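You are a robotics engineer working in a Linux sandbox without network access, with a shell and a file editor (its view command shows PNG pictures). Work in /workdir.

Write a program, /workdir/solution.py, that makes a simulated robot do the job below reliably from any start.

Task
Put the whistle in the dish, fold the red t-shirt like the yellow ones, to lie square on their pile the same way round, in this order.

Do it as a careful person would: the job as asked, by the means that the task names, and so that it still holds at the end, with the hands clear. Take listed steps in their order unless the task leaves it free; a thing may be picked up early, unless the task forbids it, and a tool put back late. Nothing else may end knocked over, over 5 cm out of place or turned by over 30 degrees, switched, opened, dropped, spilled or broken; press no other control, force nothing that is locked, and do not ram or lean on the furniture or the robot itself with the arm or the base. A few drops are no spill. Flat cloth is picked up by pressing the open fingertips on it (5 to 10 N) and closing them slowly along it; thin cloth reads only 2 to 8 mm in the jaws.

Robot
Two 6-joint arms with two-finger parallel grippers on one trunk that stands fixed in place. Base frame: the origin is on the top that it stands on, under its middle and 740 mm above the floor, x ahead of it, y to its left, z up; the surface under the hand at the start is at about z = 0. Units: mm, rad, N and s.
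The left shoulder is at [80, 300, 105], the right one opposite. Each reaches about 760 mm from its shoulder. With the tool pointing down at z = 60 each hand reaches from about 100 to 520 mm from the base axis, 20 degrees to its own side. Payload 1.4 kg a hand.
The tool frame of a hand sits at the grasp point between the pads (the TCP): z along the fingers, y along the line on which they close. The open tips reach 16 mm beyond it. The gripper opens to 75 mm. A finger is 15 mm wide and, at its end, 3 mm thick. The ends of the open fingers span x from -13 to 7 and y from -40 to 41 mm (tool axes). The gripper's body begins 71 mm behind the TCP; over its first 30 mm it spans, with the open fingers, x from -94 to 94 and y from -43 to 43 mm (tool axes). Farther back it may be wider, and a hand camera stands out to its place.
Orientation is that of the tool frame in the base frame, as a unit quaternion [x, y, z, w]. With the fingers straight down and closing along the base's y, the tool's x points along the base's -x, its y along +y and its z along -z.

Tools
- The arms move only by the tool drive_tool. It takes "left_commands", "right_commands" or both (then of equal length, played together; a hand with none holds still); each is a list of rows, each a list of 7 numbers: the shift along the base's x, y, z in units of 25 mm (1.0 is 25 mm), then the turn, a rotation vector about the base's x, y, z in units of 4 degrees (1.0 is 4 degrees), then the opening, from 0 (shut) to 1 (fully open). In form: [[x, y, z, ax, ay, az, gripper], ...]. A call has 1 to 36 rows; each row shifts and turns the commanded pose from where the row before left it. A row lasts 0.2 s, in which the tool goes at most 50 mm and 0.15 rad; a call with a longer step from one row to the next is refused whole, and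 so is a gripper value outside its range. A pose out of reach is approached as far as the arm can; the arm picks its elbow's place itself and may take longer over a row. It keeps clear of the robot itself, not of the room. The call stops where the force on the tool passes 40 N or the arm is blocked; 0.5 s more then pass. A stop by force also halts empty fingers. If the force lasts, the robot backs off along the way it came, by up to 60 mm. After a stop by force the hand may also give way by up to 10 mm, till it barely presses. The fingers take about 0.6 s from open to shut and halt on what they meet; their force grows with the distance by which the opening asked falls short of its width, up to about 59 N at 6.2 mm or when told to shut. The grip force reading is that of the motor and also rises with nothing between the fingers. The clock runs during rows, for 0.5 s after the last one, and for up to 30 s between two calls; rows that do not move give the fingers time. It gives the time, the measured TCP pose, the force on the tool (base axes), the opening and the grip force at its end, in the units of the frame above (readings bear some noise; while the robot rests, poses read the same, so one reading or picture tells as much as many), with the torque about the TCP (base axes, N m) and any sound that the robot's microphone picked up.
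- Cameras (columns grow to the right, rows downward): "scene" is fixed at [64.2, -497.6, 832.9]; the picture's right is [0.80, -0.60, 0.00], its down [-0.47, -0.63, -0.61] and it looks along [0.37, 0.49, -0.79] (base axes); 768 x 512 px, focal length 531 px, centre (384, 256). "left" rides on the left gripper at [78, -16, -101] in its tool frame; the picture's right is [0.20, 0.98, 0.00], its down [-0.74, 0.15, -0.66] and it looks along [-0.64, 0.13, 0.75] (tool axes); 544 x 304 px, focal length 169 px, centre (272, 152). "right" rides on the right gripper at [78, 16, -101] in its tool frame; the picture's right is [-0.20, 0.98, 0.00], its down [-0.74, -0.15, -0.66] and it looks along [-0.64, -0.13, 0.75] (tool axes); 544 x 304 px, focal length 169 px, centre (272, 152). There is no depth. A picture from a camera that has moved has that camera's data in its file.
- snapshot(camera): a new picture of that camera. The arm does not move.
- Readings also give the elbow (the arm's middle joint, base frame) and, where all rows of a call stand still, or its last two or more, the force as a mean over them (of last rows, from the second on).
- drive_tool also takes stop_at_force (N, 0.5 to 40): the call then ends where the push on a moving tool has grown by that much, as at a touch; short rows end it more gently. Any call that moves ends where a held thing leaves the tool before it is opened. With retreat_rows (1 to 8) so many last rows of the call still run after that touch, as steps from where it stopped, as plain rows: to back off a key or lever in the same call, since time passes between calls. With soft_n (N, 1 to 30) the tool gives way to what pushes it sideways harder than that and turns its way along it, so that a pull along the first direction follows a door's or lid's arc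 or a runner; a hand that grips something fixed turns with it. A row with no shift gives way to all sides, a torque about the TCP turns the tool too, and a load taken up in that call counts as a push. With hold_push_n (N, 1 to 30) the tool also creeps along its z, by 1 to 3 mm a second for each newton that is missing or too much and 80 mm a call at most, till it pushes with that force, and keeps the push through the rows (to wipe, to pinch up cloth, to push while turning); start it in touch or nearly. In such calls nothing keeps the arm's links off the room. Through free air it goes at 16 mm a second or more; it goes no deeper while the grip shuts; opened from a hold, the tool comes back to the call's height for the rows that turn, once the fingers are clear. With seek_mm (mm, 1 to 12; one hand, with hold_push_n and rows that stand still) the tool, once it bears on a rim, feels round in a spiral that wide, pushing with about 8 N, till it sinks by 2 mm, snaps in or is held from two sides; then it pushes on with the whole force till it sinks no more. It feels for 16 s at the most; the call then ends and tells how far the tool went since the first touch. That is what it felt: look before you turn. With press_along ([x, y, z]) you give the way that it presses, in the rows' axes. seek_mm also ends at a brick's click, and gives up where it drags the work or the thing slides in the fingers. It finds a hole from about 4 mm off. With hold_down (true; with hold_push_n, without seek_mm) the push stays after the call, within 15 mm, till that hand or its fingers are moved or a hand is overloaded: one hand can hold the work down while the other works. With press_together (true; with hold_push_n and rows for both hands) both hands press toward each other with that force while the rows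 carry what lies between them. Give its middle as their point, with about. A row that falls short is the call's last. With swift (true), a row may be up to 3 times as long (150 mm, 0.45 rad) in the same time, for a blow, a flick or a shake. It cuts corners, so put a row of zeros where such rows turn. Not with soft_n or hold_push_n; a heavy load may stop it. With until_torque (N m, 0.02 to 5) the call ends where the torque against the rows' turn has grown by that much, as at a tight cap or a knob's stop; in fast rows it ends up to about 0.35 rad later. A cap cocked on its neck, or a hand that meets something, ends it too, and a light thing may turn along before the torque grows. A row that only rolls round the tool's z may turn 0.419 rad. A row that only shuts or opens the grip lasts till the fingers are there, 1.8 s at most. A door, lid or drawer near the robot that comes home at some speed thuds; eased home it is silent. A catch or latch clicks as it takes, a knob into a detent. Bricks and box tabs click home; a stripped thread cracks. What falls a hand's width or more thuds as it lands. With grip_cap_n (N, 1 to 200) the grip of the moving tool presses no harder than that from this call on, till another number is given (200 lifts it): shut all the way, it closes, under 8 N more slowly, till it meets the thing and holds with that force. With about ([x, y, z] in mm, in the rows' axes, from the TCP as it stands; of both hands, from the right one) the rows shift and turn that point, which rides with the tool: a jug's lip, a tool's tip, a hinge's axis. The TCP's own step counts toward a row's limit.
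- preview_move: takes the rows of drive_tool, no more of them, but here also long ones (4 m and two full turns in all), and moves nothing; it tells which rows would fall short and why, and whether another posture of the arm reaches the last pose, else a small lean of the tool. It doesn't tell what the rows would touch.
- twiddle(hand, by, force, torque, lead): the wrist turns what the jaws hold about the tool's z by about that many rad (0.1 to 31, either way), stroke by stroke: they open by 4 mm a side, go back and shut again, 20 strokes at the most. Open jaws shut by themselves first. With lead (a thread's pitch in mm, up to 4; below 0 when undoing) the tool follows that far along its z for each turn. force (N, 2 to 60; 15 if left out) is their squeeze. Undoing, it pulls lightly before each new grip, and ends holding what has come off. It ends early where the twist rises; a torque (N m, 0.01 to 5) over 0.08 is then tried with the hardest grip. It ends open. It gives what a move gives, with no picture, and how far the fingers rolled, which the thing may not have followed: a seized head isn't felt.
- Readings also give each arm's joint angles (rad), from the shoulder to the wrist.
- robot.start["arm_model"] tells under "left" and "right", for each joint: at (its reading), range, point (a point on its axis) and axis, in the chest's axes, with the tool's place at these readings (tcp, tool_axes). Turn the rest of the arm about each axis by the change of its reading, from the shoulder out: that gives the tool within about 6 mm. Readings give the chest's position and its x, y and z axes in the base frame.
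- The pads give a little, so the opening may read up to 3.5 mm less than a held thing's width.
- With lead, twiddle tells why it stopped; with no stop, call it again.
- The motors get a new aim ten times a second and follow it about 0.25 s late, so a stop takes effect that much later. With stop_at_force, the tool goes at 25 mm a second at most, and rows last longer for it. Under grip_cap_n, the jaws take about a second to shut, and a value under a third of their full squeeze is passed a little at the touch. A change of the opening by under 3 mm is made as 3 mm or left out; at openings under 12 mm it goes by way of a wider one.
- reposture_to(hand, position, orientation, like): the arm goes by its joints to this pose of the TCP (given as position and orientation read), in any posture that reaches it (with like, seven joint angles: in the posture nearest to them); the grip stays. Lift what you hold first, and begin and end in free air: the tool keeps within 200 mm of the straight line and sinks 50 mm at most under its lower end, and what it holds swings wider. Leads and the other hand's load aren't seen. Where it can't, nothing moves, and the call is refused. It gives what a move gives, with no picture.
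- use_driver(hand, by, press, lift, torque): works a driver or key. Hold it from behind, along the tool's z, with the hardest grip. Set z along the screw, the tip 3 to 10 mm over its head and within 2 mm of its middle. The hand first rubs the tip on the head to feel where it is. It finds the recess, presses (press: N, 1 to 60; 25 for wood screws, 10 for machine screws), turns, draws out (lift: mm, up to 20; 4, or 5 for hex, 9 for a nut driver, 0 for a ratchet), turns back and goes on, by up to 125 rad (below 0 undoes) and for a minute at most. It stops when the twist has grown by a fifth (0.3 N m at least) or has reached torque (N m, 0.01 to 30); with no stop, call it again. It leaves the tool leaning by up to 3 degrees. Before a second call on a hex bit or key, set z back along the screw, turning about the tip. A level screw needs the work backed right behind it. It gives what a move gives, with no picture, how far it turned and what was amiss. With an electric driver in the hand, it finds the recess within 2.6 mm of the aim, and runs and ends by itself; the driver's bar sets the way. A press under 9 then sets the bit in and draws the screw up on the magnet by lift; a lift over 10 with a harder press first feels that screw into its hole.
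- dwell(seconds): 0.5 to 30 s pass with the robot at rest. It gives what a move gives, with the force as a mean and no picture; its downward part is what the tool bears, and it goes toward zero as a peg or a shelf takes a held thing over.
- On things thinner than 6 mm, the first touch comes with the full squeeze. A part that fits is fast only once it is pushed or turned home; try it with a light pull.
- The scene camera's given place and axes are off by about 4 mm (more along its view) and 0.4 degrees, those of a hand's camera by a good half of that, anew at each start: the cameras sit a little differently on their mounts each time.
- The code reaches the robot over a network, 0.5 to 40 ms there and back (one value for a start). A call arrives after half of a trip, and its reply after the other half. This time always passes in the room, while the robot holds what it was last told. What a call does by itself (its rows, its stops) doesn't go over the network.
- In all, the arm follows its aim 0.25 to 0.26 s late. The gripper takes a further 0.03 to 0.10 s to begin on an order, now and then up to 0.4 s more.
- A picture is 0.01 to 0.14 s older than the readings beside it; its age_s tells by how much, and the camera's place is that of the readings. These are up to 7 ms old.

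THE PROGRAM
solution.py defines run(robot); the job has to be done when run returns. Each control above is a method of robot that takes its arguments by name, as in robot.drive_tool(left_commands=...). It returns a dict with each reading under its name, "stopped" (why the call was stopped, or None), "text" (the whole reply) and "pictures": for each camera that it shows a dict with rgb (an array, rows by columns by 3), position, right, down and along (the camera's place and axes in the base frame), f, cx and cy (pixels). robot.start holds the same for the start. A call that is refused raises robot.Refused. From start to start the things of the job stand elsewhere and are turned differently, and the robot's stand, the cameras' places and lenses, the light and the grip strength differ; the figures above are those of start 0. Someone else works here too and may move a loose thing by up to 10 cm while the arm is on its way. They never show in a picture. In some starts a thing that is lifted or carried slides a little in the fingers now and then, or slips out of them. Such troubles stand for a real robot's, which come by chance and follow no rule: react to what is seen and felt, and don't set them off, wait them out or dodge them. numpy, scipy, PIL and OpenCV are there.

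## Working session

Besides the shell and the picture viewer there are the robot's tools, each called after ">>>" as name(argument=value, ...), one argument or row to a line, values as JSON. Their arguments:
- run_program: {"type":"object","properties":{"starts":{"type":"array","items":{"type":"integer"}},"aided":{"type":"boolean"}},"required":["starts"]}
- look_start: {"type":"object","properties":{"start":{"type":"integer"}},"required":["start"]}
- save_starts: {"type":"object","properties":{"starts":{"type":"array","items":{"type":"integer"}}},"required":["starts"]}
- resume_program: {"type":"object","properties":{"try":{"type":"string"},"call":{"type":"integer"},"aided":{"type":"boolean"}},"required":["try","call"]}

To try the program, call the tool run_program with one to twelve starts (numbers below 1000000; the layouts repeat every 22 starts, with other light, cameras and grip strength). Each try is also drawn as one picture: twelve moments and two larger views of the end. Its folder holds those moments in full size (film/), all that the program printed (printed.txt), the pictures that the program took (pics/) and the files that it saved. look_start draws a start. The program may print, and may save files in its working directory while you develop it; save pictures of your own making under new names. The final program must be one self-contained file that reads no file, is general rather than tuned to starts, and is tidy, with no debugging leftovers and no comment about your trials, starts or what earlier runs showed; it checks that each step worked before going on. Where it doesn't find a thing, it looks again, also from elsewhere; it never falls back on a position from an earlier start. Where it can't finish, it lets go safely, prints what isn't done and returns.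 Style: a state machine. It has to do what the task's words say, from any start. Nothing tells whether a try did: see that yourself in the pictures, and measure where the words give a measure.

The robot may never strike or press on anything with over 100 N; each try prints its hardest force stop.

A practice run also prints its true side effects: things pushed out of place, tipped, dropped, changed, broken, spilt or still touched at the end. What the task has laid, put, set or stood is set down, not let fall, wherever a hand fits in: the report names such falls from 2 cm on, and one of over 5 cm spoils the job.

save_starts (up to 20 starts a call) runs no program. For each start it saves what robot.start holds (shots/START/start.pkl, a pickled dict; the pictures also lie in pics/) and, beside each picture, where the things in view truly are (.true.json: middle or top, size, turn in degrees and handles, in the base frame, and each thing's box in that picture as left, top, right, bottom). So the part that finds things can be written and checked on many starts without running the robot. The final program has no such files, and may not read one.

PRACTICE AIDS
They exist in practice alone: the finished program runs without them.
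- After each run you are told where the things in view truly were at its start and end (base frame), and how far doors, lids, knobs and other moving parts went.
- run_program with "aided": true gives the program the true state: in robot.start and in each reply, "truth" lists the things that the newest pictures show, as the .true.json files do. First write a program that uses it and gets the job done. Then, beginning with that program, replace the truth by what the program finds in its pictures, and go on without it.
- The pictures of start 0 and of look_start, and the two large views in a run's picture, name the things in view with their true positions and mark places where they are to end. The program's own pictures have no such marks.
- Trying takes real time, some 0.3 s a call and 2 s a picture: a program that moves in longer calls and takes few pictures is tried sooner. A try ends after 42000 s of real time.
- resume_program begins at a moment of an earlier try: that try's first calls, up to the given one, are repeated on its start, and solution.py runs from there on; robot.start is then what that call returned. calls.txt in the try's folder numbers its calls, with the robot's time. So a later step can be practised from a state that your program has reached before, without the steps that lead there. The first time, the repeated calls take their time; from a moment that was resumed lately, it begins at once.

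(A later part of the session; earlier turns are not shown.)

View /workdir/dev/m1.png

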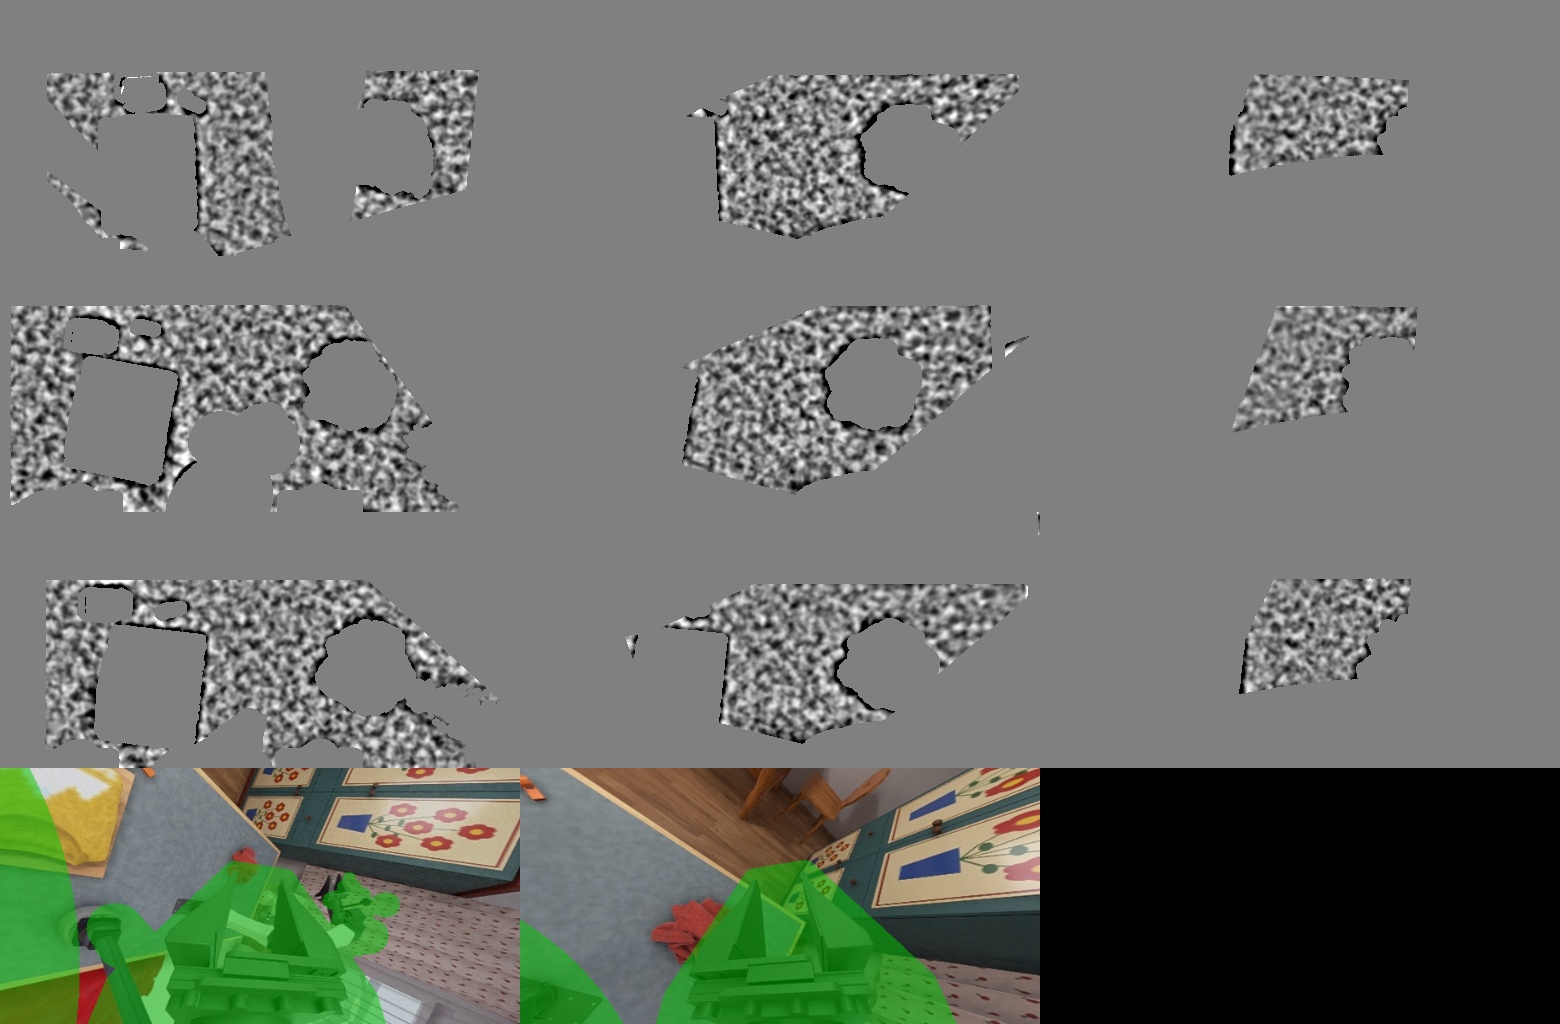

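```bash
cd /workdir; ls; ls src dev; wc -l src/*; cat src/base.py
```

```text
dev
pics
runs
shots
solution.py
src
start0
dev:
armmodel.py
ba.py
ba2.py
ba3.py
cover.py
exp2.py
exp3.py
exp4.py
exp5.py
exp5lib.py
exp6.py
exp7.py
exp7lib.py
explib.py
fitcaps.py
lib.py
m0.png
m1.png
mk.sh
mock.py
montage.py
old
overlay.py
res.sh
show.py
t_reg.py
tops.py
trace.py
util.py
views.py
z.png

src:
base.py
motion.py
plan.py
vision.py
  132 src/base.py
  126 src/motion.py
  139 src/plan.py
  151 src/vision.py
  548 total
from collections import namedtuple

import cv2
import numpy as np
from scipy import ndimage, optimize
from scipy.spatial.transform import Rotation

HANDS = ("left", "right")
UP = np.array([0.0, 0.0, 1.0])
OPEN_MM = 75.0


def vec(*values):
    return np.array(values, float)


def at_height(point, z):
    return vec(point[0], point[1], z)


def norm(v):
    return np.linalg.norm(v, axis=-1)


def unit(v):
    return np.asarray(v, float) / max(norm(v), 1e-9)


def heading(angle):
    return np.stack([np.cos(angle), np.sin(angle), np.zeros_like(angle, float)], axis=-1)


def bearing(v):
    return np.arctan2(v[..., 1], v[..., 0])


def wrap(angle, period=2 * np.pi):
    return (angle + period / 2) % period - period / 2


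def other(hand):
    return "left" if hand == "right" else "right"


def turn(rotvec):
    return Rotation.from_rotvec(rotvec).as_matrix()


def turn_between(r0, r1):
    return Rotation.from_matrix(r1 @ r0.T).as_rotvec()


def tool_frame(azimuth, lean=0.0):
    """Fingers down, leaning toward the azimuth and closing across it."""
    angles = np.stack(np.broadcast_arrays(azimuth, np.pi - lean), axis=-1)
    return Rotation.from_euler("ZY", angles).as_matrix()


def gap(centres, radii, other_centres, other_radii):
    """Least distance between two sets of balls; leading axes are kept."""
    distances = norm(centres[..., :, None, :] - other_centres[..., None, :, :])
    return (distances - radii[:, None] - other_radii).min(axis=(-1, -2))


class Kinematics:
    """One arm: yaw, three parallel pitch joints, wrist swing and tool roll. Takes stacks of poses."""

    UPPER, FORE, WRIST, BEND = 264.0, 252.2, 74.0, 0.2402
    SHOULDER = (20.0, 105.0)
    TOOL = vec(44.0, 0.0, 166.3)
    RADII = vec(45, 45, 51, 55, 55, 55, 55, 45, 52, 52, 52, 52, 48, 58, 42, 28, 28, 28, 28, 26, 22, 32, 12)

    def __init__(self, hand, model):
        self.sign = -1.0 if hand == "left" else 1.0
        self.base = at_height(model["point"][0], 0.0)
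        limits = np.delete(np.array(model["range"]), 2, axis=0)
        limits[0] = np.sort(self.sign * limits[0])
        limits[2, 0] = self.BEND + 0.4
        limits[4] -= np.pi / 2
        self.low, self.high = limits.T
        self.hand_balls = np.array([[-48, 0, -108]] + [[x, y, -72] for x in (-60, -25) for y in (-42, 42)]
                                   + [[86, 17 * self.sign, -110], [35, 8 * self.sign, -115], [-15, 0, -35], [0, 0, 4]])

    def from_readings(self, angles):
        q = np.delete(np.array(angles, float), 2)
        q[4] -= np.pi / 2
        q[[0, 4, 5]] *= self.sign
        return q

    def links(self, q):
        """Shoulder, elbow, wrist, swing joint and TCP, and the tool's axes."""
        yaw, lift, elbow, wrist, swing, roll = np.moveaxis(q, -1, 0)
        out = heading(yaw)
        points = [self.base + self.SHOULDER[0] * out + self.SHOULDER[1] * UP]
        pitches = (lift, lift + elbow - self.BEND, lift + elbow + wrist)
        for length, pitch in zip((self.UPPER, self.FORE, self.WRIST), pitches):
            points.append(points[-1] + length * (np.sin(pitch)[..., None] * out + np.cos(pitch)[..., None] * UP))
        axes = (turn(yaw[..., None] * UP)
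                @ Rotation.from_euler("YXZ", np.stack([pitches[2], swing, roll], axis=-1)).as_matrix())
        return points + [points[-1] + axes @ self.TOOL], axes

    def forward(self, q):
        points, axes = self.links(q)
        return points[-1], axes

    def inverse(self, position, axes):
        """Joint angles for a pose, and their least margin to the limits (< 0: out of reach)."""
        swing = position - axes @ self.TOOL - self.base
        yaw = bearing(swing)
        out = np.einsum("...i,...ij->...j", heading(yaw), axes)
        side = np.einsum("...i,...ij->...j", heading(yaw + np.pi / 2), axes)
        pitch = wrap(np.arctan2(out[..., 2], axes[..., 2, 2]) - 0.75 * np.pi) + 0.75 * np.pi
        r = norm(swing[..., :2]) - self.SHOULDER[0] - self.WRIST * np.sin(pitch)
        z = swing[..., 2] - self.SHOULDER[1] - self.WRIST * np.cos(pitch)
        cosine = (r * r + z * z - self.UPPER ** 2 - self.FORE ** 2) / (2 * self.UPPER * self.FORE)
        elbow = np.arccos(np.clip(cosine, -1, 1))
        lift = np.arctan2(r, z) - np.arctan2(self.FORE * np.sin(elbow), self.UPPER + self.FORE * np.cos(elbow))
        q = np.stack([yaw, lift, elbow + self.BEND, pitch - lift - elbow - self.BEND,
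                      -np.arcsin(np.clip(side[..., 2], -1, 1)), np.arctan2(side[..., 0], side[..., 1])], axis=-1)
        return q, np.minimum(q - self.low, self.high - q).min(axis=-1) - np.maximum(cosine - 1, 0)

    def azimuth(self, position):
        return bearing(position - self.base)

    def balls(self, q):
        """Centres of balls of RADII that stand for the arm, from its base to the fingertips."""
        (shoulder, elbow, wrist, swing, tcp), axes = self.links(q)
        shares = (0.2, 0.4, 0.6, 0.8, 1.0)
        return np.stack([0 * tcp + self.base + z * UP for z in (30, 65)] + [shoulder]
                        + [shoulder + s * (elbow - shoulder) for s in shares]
                        + [elbow + s * (wrist - elbow) for s in shares]
                        + [swing] + [tcp + axes @ ball for ball in self.hand_balls], axis=-2)
```

```bash
cd /workdir; cat src/plan.py
```

```text
class Stuck(Exception):
    """A step could not be planned or did not work."""


Pose = namedtuple("Pose", "position axes grip")
Block = namedtuple("Block", "centre yaw half top")
Shortlist = namedtuple("Shortlist", "index costs joints balls")
Grasp = namedtuple("Grasp", "pose slide follow azimuth")


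class Spot(namedtuple("Spot", "point bearing play run tilt")):
    """Where to take cloth. One fingertip runs along the table to the point, in the direction of the
    bearing (give or take play), with the tool tilted by up to tilt so as to get under an edge."""

    @classmethod
    def pinch(cls, point, bearing=0.0, play=np.pi):
        return cls(at_height(point, 0), bearing, play, 17.0, 0.0)

    @classmethod
    def edge(cls, point, bearing, play=0.5, tilt=0.0):
        return cls(at_height(point, 0), bearing, play, 39.0, tilt)


class Planner:
    """Picks tool orientations that are in reach and keep the arms clear of the room and of each other."""

    RADII = Kinematics.RADII
    TILTS = np.concatenate([np.zeros((1, 3))] + [
        np.radians(size) * heading(np.linspace(0, 2 * np.pi, min(3 + size // 2, 24), endpoint=False))
        for size in range(7, 100, 7)])
    TURNS = (turn(TILTS)[:, None] @ turn(np.outer((0, -0.4, 0.4), UP))).reshape(-1, 3, 3)
    TURN_COSTS = (norm(TILTS)[:, None] ** 2 + vec(0, 0.12, 0.12)).ravel()
    TRUNK = [Block(vec(0, 0, 0), 0.0, vec(25, 25), 900.0), Block(vec(0, 0, 0), 0.0, vec(45, 45), 130.0)]

    def __init__(self, model):
        self.kin = {h: Kinematics(h, model[h]) for h in HANDS}
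        self.blocks = []
        self.apart = 25.0

    def clearance(self, balls):
        """Least distance of an arm, fingers aside, from the table, the blocks and its own base."""
        centres, radii = balls[..., 3:-2, :], self.RADII[3:-2]
        distances = [centres[..., 2]]
        for block in self.TRUNK + self.blocks:
            local = (centres - at_height(block.centre, 0)) @ turn(block.yaw * UP)
            distances.append(norm(np.maximum(np.abs(local) - vec(*block.half, block.top), 0)))
        return np.minimum((np.min(distances, axis=0) - radii).min(axis=-1),
                          gap(balls[..., 13:, :], self.RADII[13:], balls[..., :6, :], self.RADII[:6]))

    def crowding(self, balls, other_balls):
        """A cost for the two arms coming close."""
        distance = gap(balls[..., 5:, :], self.RADII[5:], other_balls[..., 5:, :], self.RADII[5:])
        return np.maximum(self.apart - distance, 0) / 8

    def shortlist(self, hand, positions, axes, costs, count=110):
        """The cheapest of the candidate poses that suit one arm alone."""
        kin = self.kin[hand]
        joints, margin = kin.inverse(positions, axes)
        index = np.flatnonzero(margin > 0.07)
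        if len(index) == 0:
            raise Stuck("a place is out of reach")
        index = index[np.argsort(costs[index])][:3 * count]
        balls = kin.balls(joints[index])
        costs = costs[index] + np.maximum(18 - self.clearance(balls), 0) / 10
        order = np.argsort(costs)[:count]
        return Shortlist(index[order], costs[order], joints[index[order]], balls[order])

    def pair(self, lists):
        """The cheapest entry of each hand's shortlist such that the arms stay apart, and the cost."""
        if len(lists) == 1:
            return {h: found.index[0] for h, found in lists.items()}, min(f.costs[0] for f in lists.values())
        left, right = lists["left"], lists["right"]
        best = (np.inf, 0, 0)
        for i, cost in enumerate(left.costs):
            if cost + right.costs[0] >= best[0]:
                break
            costs = cost + right.costs + self.crowding(right.balls, left.balls[i])
            best = min(best, (costs.min(), i, costs.argmin()))
        return {"left": left.index[best[1]], "right": right.index[best[2]]}, best[0]

    def grasps(self, spots, later=None):
        """How each hand takes its spot, and the cost.

        later gives, for each hand, where it will go and how far it should have turned by then."""
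        lists, found = {}, {}
        for hand, spot in spots.items():
            kin = self.kin[hand]
            tilt, lean, off, flip = (a.ravel() for a in np.meshgrid(
                np.arange(0, spot.tilt + 0.01, 0.14), np.radians(np.arange(-24, 41, 8)),
                np.linspace(-1, 1, 7) * min(spot.play, 1.35), (-np.pi / 2, np.pi / 2)))
            ahead, azimuth = heading(spot.bearing + off), spot.bearing + off + flip
            axes = turn(np.cross(ahead, UP) * tilt[:, None]) @ tool_frame(azimuth, lean)
            grip = 0.45 if spot.run < 25 else 0.55
            to_lead = axes[:, :, 1] * np.sign(flip)[:, None] * (grip * OPEN_MM / 2 + 1)
            positions = spot.point + 8 * UP - spot.run * ahead - 16 * axes[:, :, 2] - to_lead
            costs = (0.8 * (spot.tilt - tilt) + 2 * lean ** 2 + 0.2 * np.abs(off) / spot.play
                     + 0.05 * wrap(azimuth - kin.azimuth(spot.point)) ** 2
                     + 1.0 * (kin.inverse(positions + 45 * UP + (spot.run - 17) * ahead, axes)[1] < 0.03))
            if later:
                goal, swing = later[hand]
                costs += np.maximum(np.abs(wrap(azimuth + swing - kin.azimuth(goal))) - 1.7, 0)
            slide = ahead * (spot.run * np.clip(2 * tilt - 0.3, 0, 1))[:, None]
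            follow = (spot.run * ahead - slide + to_lead) * vec(1, 1, 0)
            lists[hand] = self.shortlist(hand, positions, axes, costs)
            found[hand] = (positions, axes, grip, slide, follow, azimuth)
        picks, cost = self.pair(lists)
        result = {}
        for hand, k in picks.items():
            positions, axes, grip, slide, follow, azimuth = found[hand]
            result[hand] = Grasp(Pose(positions[k], axes[k], grip), slide[k], follow[k], azimuth[k])
        return result, cost

    def easy(self, hand, position, azimuth, tip=(0, 0, 0)):
        """Fingers down and tipped by a rotation vector, leaning outward the more the higher they are."""
        own = self.kin[hand].azimuth(position)
        lean = np.interp(position[2], (140, 470), (0, 1.25)) * heading(own - np.pi / 2)
        return turn(lean + tip) @ tool_frame(own + np.clip(wrap(azimuth - own), -1.9, 1.9))

    def track(self, start, stops):
        """Poses at the positions of the stops, near their axes, with small steps of the joints between."""
        lists, chosen = {}, {}
        for hand in start:
            lists[hand] = [self.shortlist(hand, stop[hand].position, self.TURNS @ stop[hand].axes, self.TURN_COSTS)
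                           for stop in stops]
        for hand in list(start) * len(start):
            joints, totals, links = self.kin[hand].inverse(*start[hand][:2])[0][None], np.zeros(1), []
            for k, found in enumerate(lists[hand]):
                steps = totals + 1.5 * ((found.joints[:, None] - joints) ** 2).sum(axis=-1)
                totals, joints = steps.min(axis=1) + found.costs, found.joints
                if other(hand) in chosen:
                    totals += self.crowding(found.balls, lists[other(hand)][k].balls[chosen[other(hand)][k]])
                links.append(steps.argmin(axis=1))
            chosen[hand] = [totals.argmin()]
            for link in links[:0:-1]:
                chosen[hand].insert(0, link[chosen[hand][0]])
        return [{h: stop[h]._replace(axes=self.TURNS[lists[h][k].index[chosen[h][k]]] @ stop[h].axes) for h in start}
                for k, stop in enumerate(stops)]
```

```bash
cd /workdir; cat src/motion.py; cat src/vision.py
```

```text
class Arms:
    """Plays paths of tool poses on both arms and keeps the newest readings."""

    LINE, QUICK = (48.0, 0.14), (100.0, 0.3)

    def __init__(self, robot):
        self.robot = robot
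        self.readings = robot.start
        self.plan = Planner(robot.start["arm_model"])
        self.kin = self.plan.kin
        self.grip = {h: min(self.width(h) / OPEN_MM, 1.0) for h in HANDS}
        self.aim = {h: self.pose(h) for h in HANDS}

    def read(self, hand, name):
        return np.array(self.readings[f"{hand}_{name}"], float)

    def width(self, hand):
        return float(self.read(hand, "gripper_width"))

    def pose(self, hand):
        axes = Rotation.from_quat(self.read(hand, "orientation")).as_matrix()
        return Pose(self.read(hand, "position"), axes, self.grip[hand])

    def joints(self, hand):
        return self.kin[hand].from_readings(self.read(hand, "joint angles"))

    def path(self, goals, start=None, pace=LINE, by_joints=False):
        """Rows of poses that take the hands to their goals together."""
        start = start or self.aim

        def poses(hand, count):
            a, b, kin = start[hand], goals[hand], self.kin[hand]
            shares = np.arange(count + 1) / count
            if by_joints:
                qa, qb = kin.inverse(*a[:2])[0], kin.inverse(*b[:2])[0]
                return [Pose(*kin.forward(qa + (qb - qa) * s), b.grip) for s in shares]
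            swing = turn_between(a.axes, b.axes)
            return [Pose(a.position + (b.position - a.position) * s, turn(swing * s) @ a.axes, b.grip)
                    for s in shares]

        count = 1
        while True:
            tracks = {h: poses(h, count) for h in goals}
            excess = max(max(norm(b.position - a.position) / pace[0],
                             norm(turn_between(a.axes, b.axes)) / pace[1])
                         for track in tracks.values() for a, b in zip(track, track[1:]))
            if excess <= 1:
                return [{h: tracks[h][k] for h in goals} for k in range(1, count + 1)]
            count = max(count + 1, int(count * excess))

    def through(self, stops, start=None, **how):
        """One path through several sets of goals."""
        rows = []
        for goals in stops:
            rows += self.path(goals, rows[-1] if rows else start, **how)
        return rows

    def commands(self, rows, start):
        result = {}
        for hand in rows[0]:
            track = [start[hand]] + [row[hand] for row in rows]
            result[f"{hand}_commands"] = [
                [*map(float, (b.position - a.position) / 25),
                 *map(float, np.degrees(turn_between(a.axes, b.axes)) / 4), float(b.grip)]
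                for a, b in zip(track, track[1:])]
        return result

    def feasible(self, rows):
        """Whether the robot finds every row in reach and clear of itself."""
        rows = rows[::-1][::1 + (len(rows) - 1) // 36][::-1]
        try:
            reply = self.robot.preview_move(**self.commands(rows, self.aim))
        except self.robot.Refused:
            return False
        return "short" not in reply["text"]

    def settle(self, hands, sunk=0.0):
        """Take the measured poses as the ones aimed at, or as lying so far over them."""
        self.aim.update(self.shifted(hands, -sunk * UP))

    def play(self, rows, slack=45.0, **options):
        for first in range(0, len(rows), 36):
            part = rows[first:first + 36]
            commands = self.commands(part, self.aim)
            steps = np.abs(np.concatenate(list(commands.values())))
            long = norm(steps[:, :3]).max() > 1.98 or norm(steps[:, 3:6]).max() > 2.1
            self.readings = self.robot.drive_tool(**commands, **options, **({"swift": True} if long else {}))
            self.aim.update(part[-1])
            self.grip.update({h: p.grip for h, p in part[-1].items()})
            short = any(norm(self.pose(h).position - p.position) > slack for h, p in part[-1].items())
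            if self.readings["stopped"] or short:
                self.settle(part[-1])
                raise Stuck(self.readings["stopped"] or "a hand fell short of its goal")

    def move(self, *stops, **how):
        self.play(self.through(stops, **how))

    def shifted(self, hands, shift, grip=None):
        poses = {h: self.pose(h) for h in hands}
        return {h: Pose(p.position + shift, p.axes, p.grip if grip is None else grip) for h, p in poses.items()}

    def set_grip(self, hands, grip, **options):
        self.play([{h: self.aim[h]._replace(grip=grip) for h in hands}], **options)

    def hover(self, grasps, height):
        """Bring the open hands over their grasps, from above."""
        start = {h: g.pose for h, g in grasps.items()}
        stops = self.plan.track(start, [{h: p._replace(position=p.position + z * UP) for h, p in start.items()}
                                        for z in (height, height + 90)])
        self.move(*stops[::-1], pace=self.QUICK, by_joints=True)
        self.settle(grasps)

    def take(self, grasps, push=6):
        """Set the fingertips down and close them along the table. Returns the hands that hold cloth."""
        down = {h: g.pose for h, g in grasps.items()}
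        rows = self.path({h: p._replace(position=p.position + 22 * UP) for h, p in down.items()}, pace=(25, 0.14))
        self.play(rows + self.path(down, rows[-1], pace=(8.1, 0.14)), slack=45)
        slides = 5 if any(norm(g.slide) > 5 for g in grasps.values()) else 0
        shares = [(0, 0)] * 3 + [(k / slides, 0) for k in range(1, slides + 1)] + [(1, k / 4) for k in (1, 2, 3, 4, 4)]
        self.play([{h: Pose(down[h].position + slid * g.slide + shut * (g.follow + g.pose.axes[:, 0]),
                            down[h].axes, g.pose.grip * (1 - shut)) for h, g in grasps.items()}
                   for slid, shut in shares], slack=60, hold_push_n=push, press_along=[0, 0, -1])
        self.settle(grasps, 12.0)
        return [h for h in grasps if self.width(h) > 1]


class Grid:
    """Square cells over a part of the table; the first index runs along x, the second along y."""

    def __init__(self, low, high, cell):
        self.low, self.cell = at_height(low, 0), cell
        steps = [np.arange(a, b, cell) for a, b in zip(low[:2], high[:2])]
        self.points = np.stack(np.meshgrid(*steps, [0.0], indexing="ij"), axis=-1)[:, :, 0]

    def sample(self, image, points, order=0):
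        index = np.moveaxis((points - self.low)[..., :2], -1, 0) / self.cell
        return ndimage.map_coordinates(image.astype(np.float32), index, order=order, mode="nearest")

    def depth(self, mask):
        """Distance to the outline of the mask: above zero inside it, below zero outside."""
        inside, outside = (cv2.distanceTransform(np.uint8(m), cv2.DIST_L2, 5) for m in (mask, ~mask))
        return np.where(mask, inside - 0.5, 0.5 - outside) * self.cell

    def disc(self, radius):
        size = 2 * int(radius / self.cell + 0.5) + 1
        return cv2.getStructuringElement(cv2.MORPH_ELLIPSE, (size, size))

    def opened(self, mask, radius):
        return cv2.morphologyEx(np.uint8(mask), cv2.MORPH_OPEN, self.disc(radius)) > 0

    def closed(self, mask, radius):
        return cv2.morphologyEx(np.uint8(mask), cv2.MORPH_CLOSE, self.disc(radius)) > 0

    def grown(self, mask, radius):
        return cv2.dilate(np.uint8(mask), self.disc(radius)) > 0

    def rectangle(self, mask):
        """Centre, bearing of the long side, and half of the length and width of the tightest rectangle."""
        centre, size, angle = cv2.minAreaRect(np.float32(self.points[mask][:, :2]))
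        angle = np.radians(angle) + (np.pi / 2 if size[0] < size[1] else 0)
        return at_height(centre, 0), wrap(angle, np.pi), (vec(max(size), min(size)) + self.cell) / 2


TABLE = Grid((40, -800), (680, 500), 2.5)


def blobs(mask):
    """The connected parts of a mask, largest first."""
    labels, count = ndimage.label(mask)
    sizes = np.bincount(labels.ravel())[1:]
    return [labels == k + 1 for k in np.argsort(-sizes)[:min(count, 8)]]


class Picture:
    """A camera picture, with the robot's own parts blanked out."""

    def __init__(self, data, balls, radii, gripper=None):
        self.rgb = np.asarray(data["rgb"])
        self.position = np.array(data["position"], float)
        self.axes = np.array([data["right"], data["down"], data["along"]], float)
        self.focal, self.centre = data["f"], vec(data["cx"], data["cy"]) - 0.5
        self.clear = np.full(self.rgb.shape[:2], 255, np.uint8)
        for pixel, depth, radius in zip(*self.project(balls), radii):
            if depth > radius + 20:
                stretch = np.hypot(1, norm(pixel - self.centre) / self.focal)
                cv2.circle(self.clear, np.int32(pixel).tolist(), int((radius + 8) * self.focal / depth * stretch), 0, -1)
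        if gripper is not None:
            hull = cv2.convexHull(np.int32(self.project(gripper)[0]))
            cv2.fillConvexPoly(self.clear, hull, 0)
            cv2.polylines(self.clear, [hull], True, 0, 13)

    def project(self, points, axes=None):
        local = (points - self.position) @ (self.axes if axes is None else axes).T
        return self.centre + self.focal * local[..., :2] / np.maximum(local[..., 2:], 1), local[..., 2]

    def at_level(self, points, z):
        """Where the lines of sight through these points meet the level z."""
        rays = points - self.position
        return self.position + rays * (z - self.position[2]) / rays[..., 2:]

    def flatten(self, grid, z):
        """Logarithms of the colours seen on the level z, and how well each cell is seen (0: not at all)."""
        points = grid.points + z * UP
        pixels, depth = self.project(points)
        pixels = np.float32(np.clip(pixels, -9, 9999))
        colours = cv2.remap(np.float32(self.rgb), pixels, None, cv2.INTER_LINEAR, borderMode=cv2.BORDER_REPLICATE)
        seen = (cv2.remap(self.clear, pixels, None, cv2.INTER_LINEAR) == 255) & (depth > 1)
        distance = norm(points - self.position)
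        steepness = (self.position[2] - z) / distance
        return np.log(colours + 8), seen * (steepness > 0.35) * steepness ** 2 * self.focal / distance


class View:
    """What one picture shows on a level, sorted by colour against the table top's own."""

    def __init__(self, picture, grid, z, neutral):
        self.picture, self.grid = picture, grid
        colours, self.quality = picture.flatten(grid, z)
        self.seen = self.quality > 0
        colours = colours - neutral
        self.light = colours.mean(axis=-1)
        red_green, green_blue = colours[..., 0] - colours[..., 1], colours[..., 1] - colours[..., 2]
        grey = (np.abs(red_green) < 0.22) & (np.abs(green_blue) < 0.22)
        self.red = self.seen & (red_green - green_blue > 0.35) & (red_green > 0.45)
        self.yellow = self.seen & (green_blue - red_green > 0.25) & (green_blue > 0.45)
        self.orange = self.seen & (red_green > 0.5) & (green_blue > 0.42) & (self.light > -0.3)
        self.white = self.seen & (np.abs(red_green) < 0.4) & (np.abs(green_blue) < 0.25) & (self.light > 0.33)
        self.bare = self.seen & grey & (np.abs(self.light) < 0.4)


def table_colour(picture):
    """The commonest grey on the table."""
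    colours, quality = picture.flatten(TABLE, 0)
    colours = colours[(quality > 0) & (TABLE.points[..., 0] > 110) & (TABLE.points[..., 0] < 500)]
    colours = colours[np.abs(np.diff(colours)).max(axis=1) < 0.25]
    return np.median(colours, axis=0) if len(colours) > 500 else None


def grain(view):
    """The fine pattern of the bare table top."""
    bare = np.float32(~view.grid.grown(~view.bare, 8))
    fine, coarse = (cv2.GaussianBlur(np.float32(view.light) * bare, (0, 0), s)
                    / (cv2.GaussianBlur(bare, (0, 0), s) + 1e-6) for s in (1.2, 7))
    return np.clip(fine - coarse, -0.05, 0.05) * bare, bare


def register(picture, neutral, reference):
    """The turn that makes a hand camera's picture of the table's pattern match the reference, or None."""
    target, covered = grain(reference)
    nominal, rotvec, side = picture.axes, np.zeros(3), 16
    for reach in (26, 6):
        picture.axes = nominal @ turn(rotvec).T
        pattern, bare = grain(View(picture, TABLE, 0, neutral))
        padded, pairs = np.pad(target, reach), []
        for i in range(side, len(bare) - side, 12):
            for j in range(side, len(bare[0]) - side, 12):
                patch = np.s_[i - side:i + side, j - side:j + side]
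                if bare[patch].mean() > 0.7 and covered[patch].mean() > 0.6:
                    window = padded[i - side:i + side + 2 * reach, j - side:j + side + 2 * reach]
                    _, score, _, at = cv2.minMaxLoc(cv2.matchTemplate(window, pattern[patch], cv2.TM_CCOEFF_NORMED))
                    if score > 0.4:
                        pairs.append(TABLE.points[i, j] + np.outer((0, TABLE.cell), vec(at[1] - reach, at[0] - reach, 0)))
        picture.axes = nominal
        if len(pairs) < 10:
            return None
        rays = np.array(pairs) - picture.position
        seen, true = np.swapaxes(rays / norm(rays)[..., None], 0, 1)
        guesses = [Rotation.align_vectors(true[[k, k - len(pairs) // 3]], seen[[k, k - len(pairs) // 3]])[0]
                   for k in range(0, len(pairs), 1 + len(pairs) // 60)]
        agree = max((norm(guess.apply(seen) - true) < 0.014 for guess in guesses), key=np.sum)
        if agree.sum() < 10:
            return None
        rotvec = (Rotation.align_vectors(true[agree], seen[agree])[0] * Rotation.from_rotvec(rotvec)).as_rotvec()
        log("reg", len(pairs), agree.sum(), np.degrees(rotvec).round(1))
    return turn(rotvec) if norm(rotvec) < 0.2 else None
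```

```bash
cd /workdir; cat dev/exp7lib.py; cat dev/exp7.py; cat dev/mk.sh; cat dev/mock.py; cat dev/res.sh; cat dev/lib.py; cat dev/util.py
```

```text
PARK={'left':vec(1.0,-.3,1.0,1.3,0,0),'right':vec(-1.0,-.3,1.0,1.3,0,0)}
def setup(robot):
    robot=Traced(robot); A=Arms(robot)
    A.plan.blocks=[Block(vec(289,207,0),0.,vec(120,100),55.)]
    return robot,A
def park(A,hands=HANDS):
    A.move({h:Pose(*A.kin[h].forward(PARK[h]),.5) for h in hands},pace=A.QUICK,by_joints=True)
def report(A,stops):
    for s in stops[::3]:
        q={h:A.kin[h].inverse(*p[:2])[0] for h,p in s.items()}; B={h:A.kin[h].balls(q[h]) for h in q}
        log('  ',*[f"{s[h].position.round()} z{s[h].axes[:,2].round(2)} q{q[h][[0,3,4,5]].round(1)} c{A.plan.clearance(B[h]):.0f}" for h in s],round(gap(B['left'],A.plan.RADII,B['right'],A.plan.RADII)) if len(s)==2 else '')
def air_fold(A,spots,down,pile,L=393,s0=-55,s1=-82,verbose=False):
    e=heading(pile.yaw); n=heading(pile.yaw+np.pi/2)
    d=spots['left'].point-spots['right'].point; a0=bearing(d); w=norm(d)/2+3; tw=wrap(bearing(n)-a0); c0=(spots['left'].point+spots['right'].point)/2
    G,cost=A.plan.grasps(spots,{h:(pile.centre+k*n*w,tw) for h,k in (('left',1),('right',-1))}); log('grasp cost',cost); report(A,[{h:g.pose for h,g in G.items()}])
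    def both(c,s,tip=vec(0,0,0),grip=0.):
        return {h:Pose(p,A.plan.easy(h,p,G[h].azimuth+tw*s,tip),grip) for h,p in (('left',c+heading(a0+tw*s)*w),('right',c-heading(a0+tw*s)*w))}
    def on(s,z): return pile.centre+s*e+(pile.top+z)*UP
    top=c0+down*110+UP*(L+pile.top+30); over=on(s0+70,L+35)
    up=[both(c0+(top-c0)*s+20*UP*(1-s),0) for s in (.1,.3,.5,.75,1)]
    go=[both(top+(over-top)*s,min(1,s*1.25)) for s in (.2,.4,.6,.8,1)]+[both(on(s0+30,L+30),1),both(on(s0,L+22),1)]
    out=[both(on(s0+10+215*s,L-5-205*s),1) for s in (0,.2,.4,.6,.8,1)]
    a=on(s0+225,L-210); b=on(s1,36)
    back=[both(a+(b-a)*s+25*UP*np.sin(np.pi*s),1,-n*.5*s) for s in (.2,.4,.6,.8,1)]
    off=[both(on(s1-25,36),1,-n*.5,.3),both(on(s1-35,70),1,-n*.3,.3),both(on(s1,150),1,grip=.3)]
    T=A.plan.track({h:g.pose for h,g in G.items()},up+go+out+back+off)
    if verbose: report(A,T)
    A.hover(G,60)
    if len(A.take(G,5))<2: log('EMPTY'); return
    A.play(A.path(T[0],by_joints=True),slack=80); A.settle(HANDS); A.move(*T[1:5],pace=(45,.2),by_joints=True)
    A.move(*T[5:12],pace=(30,.2),by_joints=True); A.robot.dwell(seconds=.5); A.robot.snapshot(camera='scene')
    A.move(*T[12:18],pace=(35,.2),by_joints=True); A.robot.snapshot(camera='scene')
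    A.move(*T[18:23],pace=(35,.2),by_joints=True); A.robot.snapshot(camera='scene')
    A.set_grip(HANDS,.3); A.move(*T[23:],pace=(25,.2),by_joints=True)
    park(A); A.robot.snapshot(camera='scene')
def run(robot):
    robot,A=setup(robot)
    air_fold(A,{'left':Spot.edge((207,28),-1.3,.4,.5),'right':Spot.edge((357,20),-1.95,.4,.5)},vec(0,-1,0),Block(vec(289,207,0),.017,vec(115,95),50.),verbose=True)
    robot.dwell(seconds=.5)
#!/bin/bash
cd /workdir; cat src/base.py src/plan.py src/motion.py dev/armmodel.py dev/trace.py "$@" > solution.py
"""Kinematics-only stand-in for the robot, to catch errors before a slow run."""
import pickle, json, sys, numpy as np, importlib.util, os
from scipy.spatial.transform import Rotation
sys.path[:0]=['/workdir/src','/workdir/dev']
from base import Kinematics
from armmodel import ARM_MODEL
KIN={h:Kinematics(h,ARM_MODEL[h]) for h in ('left','right')}
class Refused(Exception): pass
class Mock:
    Refused=Refused
    def __init__(s,i,hook=None):
        s.start=pickle.load(open(f'/workdir/shots/{i}/start.pkl','rb'))
        s.start['truth']=json.load(open(f'/workdir/shots/{i}/pics/000_scene.true.json'))['things']
        s.r={k:v for k,v in s.start.items()}; s.hook=hook; s.pre={}
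    def drive_tool(s,left_commands=None,right_commands=None,swift=False,**kw):
        r=dict(s.r)
        if left_commands and right_commands: assert len(left_commands)==len(right_commands)
        for h,rows in (('left',left_commands),('right',right_commands)):
            if not rows: continue
            assert 1<=len(rows)<=36
            p=np.array(r[h+'_position'],float); R=Rotation.from_quat(r[h+'_orientation'])
            p[2]-=s.pre.pop(h,0)
            if kw.get('hold_push_n'): s.pre[h]=16
            for row in rows:
                d=np.array(row[:3])*25; rv=np.radians(np.array(row[3:6])*4); f=3 if swift else 1
                assert np.linalg.norm(d)<=50*f and np.linalg.norm(rv)<=.15*f and 0<=row[6]<=1,(d,rv)
                p=p+d; R=Rotation.from_rotvec(rv)*R
                q,mg=KIN[h].inverse(p,R.as_matrix())
                if mg<0 and (q[2]<.45 or np.delete(np.minimum(q-KIN[h].low,KIN[h].high-q),2).min()<0): print('MOCK unreachable',h,p.round(),q.round(2))
            q=q.copy(); q[[0,4,5]]*=KIN[h].sign; q[4]+=np.pi/2; r[h+'_joint angles']=list(np.insert(q,2,0))
            r[h+'_position']=list(map(float,p.round(1))); r[h+'_orientation']=list(map(float,R.as_quat())); r[h+'_gripper_width']=max(3,75*row[6]); r[h+'_grip_force']=15 if row[6]==0 else 0
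        r['time']=round(r['time']+.5+.2*len(rows or left_commands),1); r['pictures']={}
        r['stopped']=None; r['text']=''; s.r=r
        if s.hook: s.hook(s)
        return s.r
    def snapshot(s,camera): return {'stopped':None,'pictures':{camera:s.start['pictures'][camera]},'truth':s.r['truth']}
    def dwell(s,seconds): return s.r
    def preview_move(s,**k): return {'text':'ok'}
if __name__=='__main__':
    spec=importlib.util.spec_from_file_location('sol','/workdir/solution.py'); m=importlib.util.module_from_spec(spec); spec.loader.exec_module(m)
    os.makedirs('/tmp/mock',exist_ok=True); os.chdir('/tmp/mock')
    def hook(s):
        for h in ('left','right'):
            p=s.r[h+'_position']
            if s.r[h+'_grip_force']>3 and p[2]>400:
                for t in s.r['truth']:
                    if t['name']=='red t-shirt': t['own_corners']=[[p[0],p[1],p[2]],[p[0],p[1],p[2]-350],[p[0],p[1],p[2]-450],[p[0],p[1],p[2]-550]]
    for i in sys.argv[1:]:
        print('=== start',i); m.run(Mock(int(i),hook))
    print(open('log.txt').read())
#!/bin/bash
# last run: log and pictures
cd /workdir; rm -f dev/m0.png; r=$(ls runs | tail -1); cut -c1-${W:-170} runs/$r/log.txt; tail -1 runs/$r/calls.txt; python3 dev/show.py $r; echo $r; date
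import sys; sys.path.insert(0,'/workdir/dev')
from util import *
log=print
for _f in ('src/base.py','src/plan.py','src/motion.py','src/vision.py','src/shirt.py','dev/armmodel.py'):
    if os.path.exists('/workdir/'+_f): exec(open('/workdir/'+_f).read())
KIN={h:Kinematics(h,ARM_MODEL[h]) for h in HANDS}
def disp(im): return np.ascontiguousarray(im[::-1,::-1])
import pickle, json, numpy as np, cv2, sys, glob, os
sys.path.insert(0,'/workdir/dev')
from montage import montage
def load_pic(path):
    c=json.load(open(path[:-4]+'.json'))
    c={k:(np.array(v) if isinstance(v,list) else v) for k,v in c.items()}
    c['rgb']=cv2.imread(path)[:,:,::-1].copy()
    return c
def project(c,P):
    d=np.asarray(P,float)-c['position']
    z=d@c['along']
    return np.stack([c['cx']+c['f']*(d@c['right'])/z, c['cy']+c['f']*(d@c['down'])/z],-1), z
def top(c,z=0,x0=-100,x1=700,y0=-900,y1=550,res=2.0,grid=True):
    xs=np.arange(x1,x0,-res); ys=np.arange(y1,y0,-res)
    X,Y=np.meshgrid(xs,ys,indexing='ij')
    uv,d=project(c,np.stack([X,Y,np.full_like(X,z)],-1))
    uv[d<=1]=-10
    im=cv2.remap(c['rgb'][:,:,::-1],(uv[...,0]-.5).astype('f4'),(uv[...,1]-.5).astype('f4'),cv2.INTER_CUBIC)
    im=np.ascontiguousarray(im)
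    if grid:
        for x in range(int(np.ceil(x0/100))*100,int(x1),100):
            for y in range(int(np.ceil(y0/100))*100,int(y1),100):
                p=(int((y1-y)/res),int((x1-x)/res)); cv2.drawMarker(im,p,(0,255,0),cv2.MARKER_CROSS,5,1)
            cv2.putText(im,str(x),(0,int((x1-x)/res)),0,0.35,(0,255,255),1)
        for y in range(int(np.ceil(y0/100))*100,int(y1),100):
            cv2.putText(im,str(y),(int((y1-y)/res)-10,10),0,0.35,(0,255,255),1)
    return im
```

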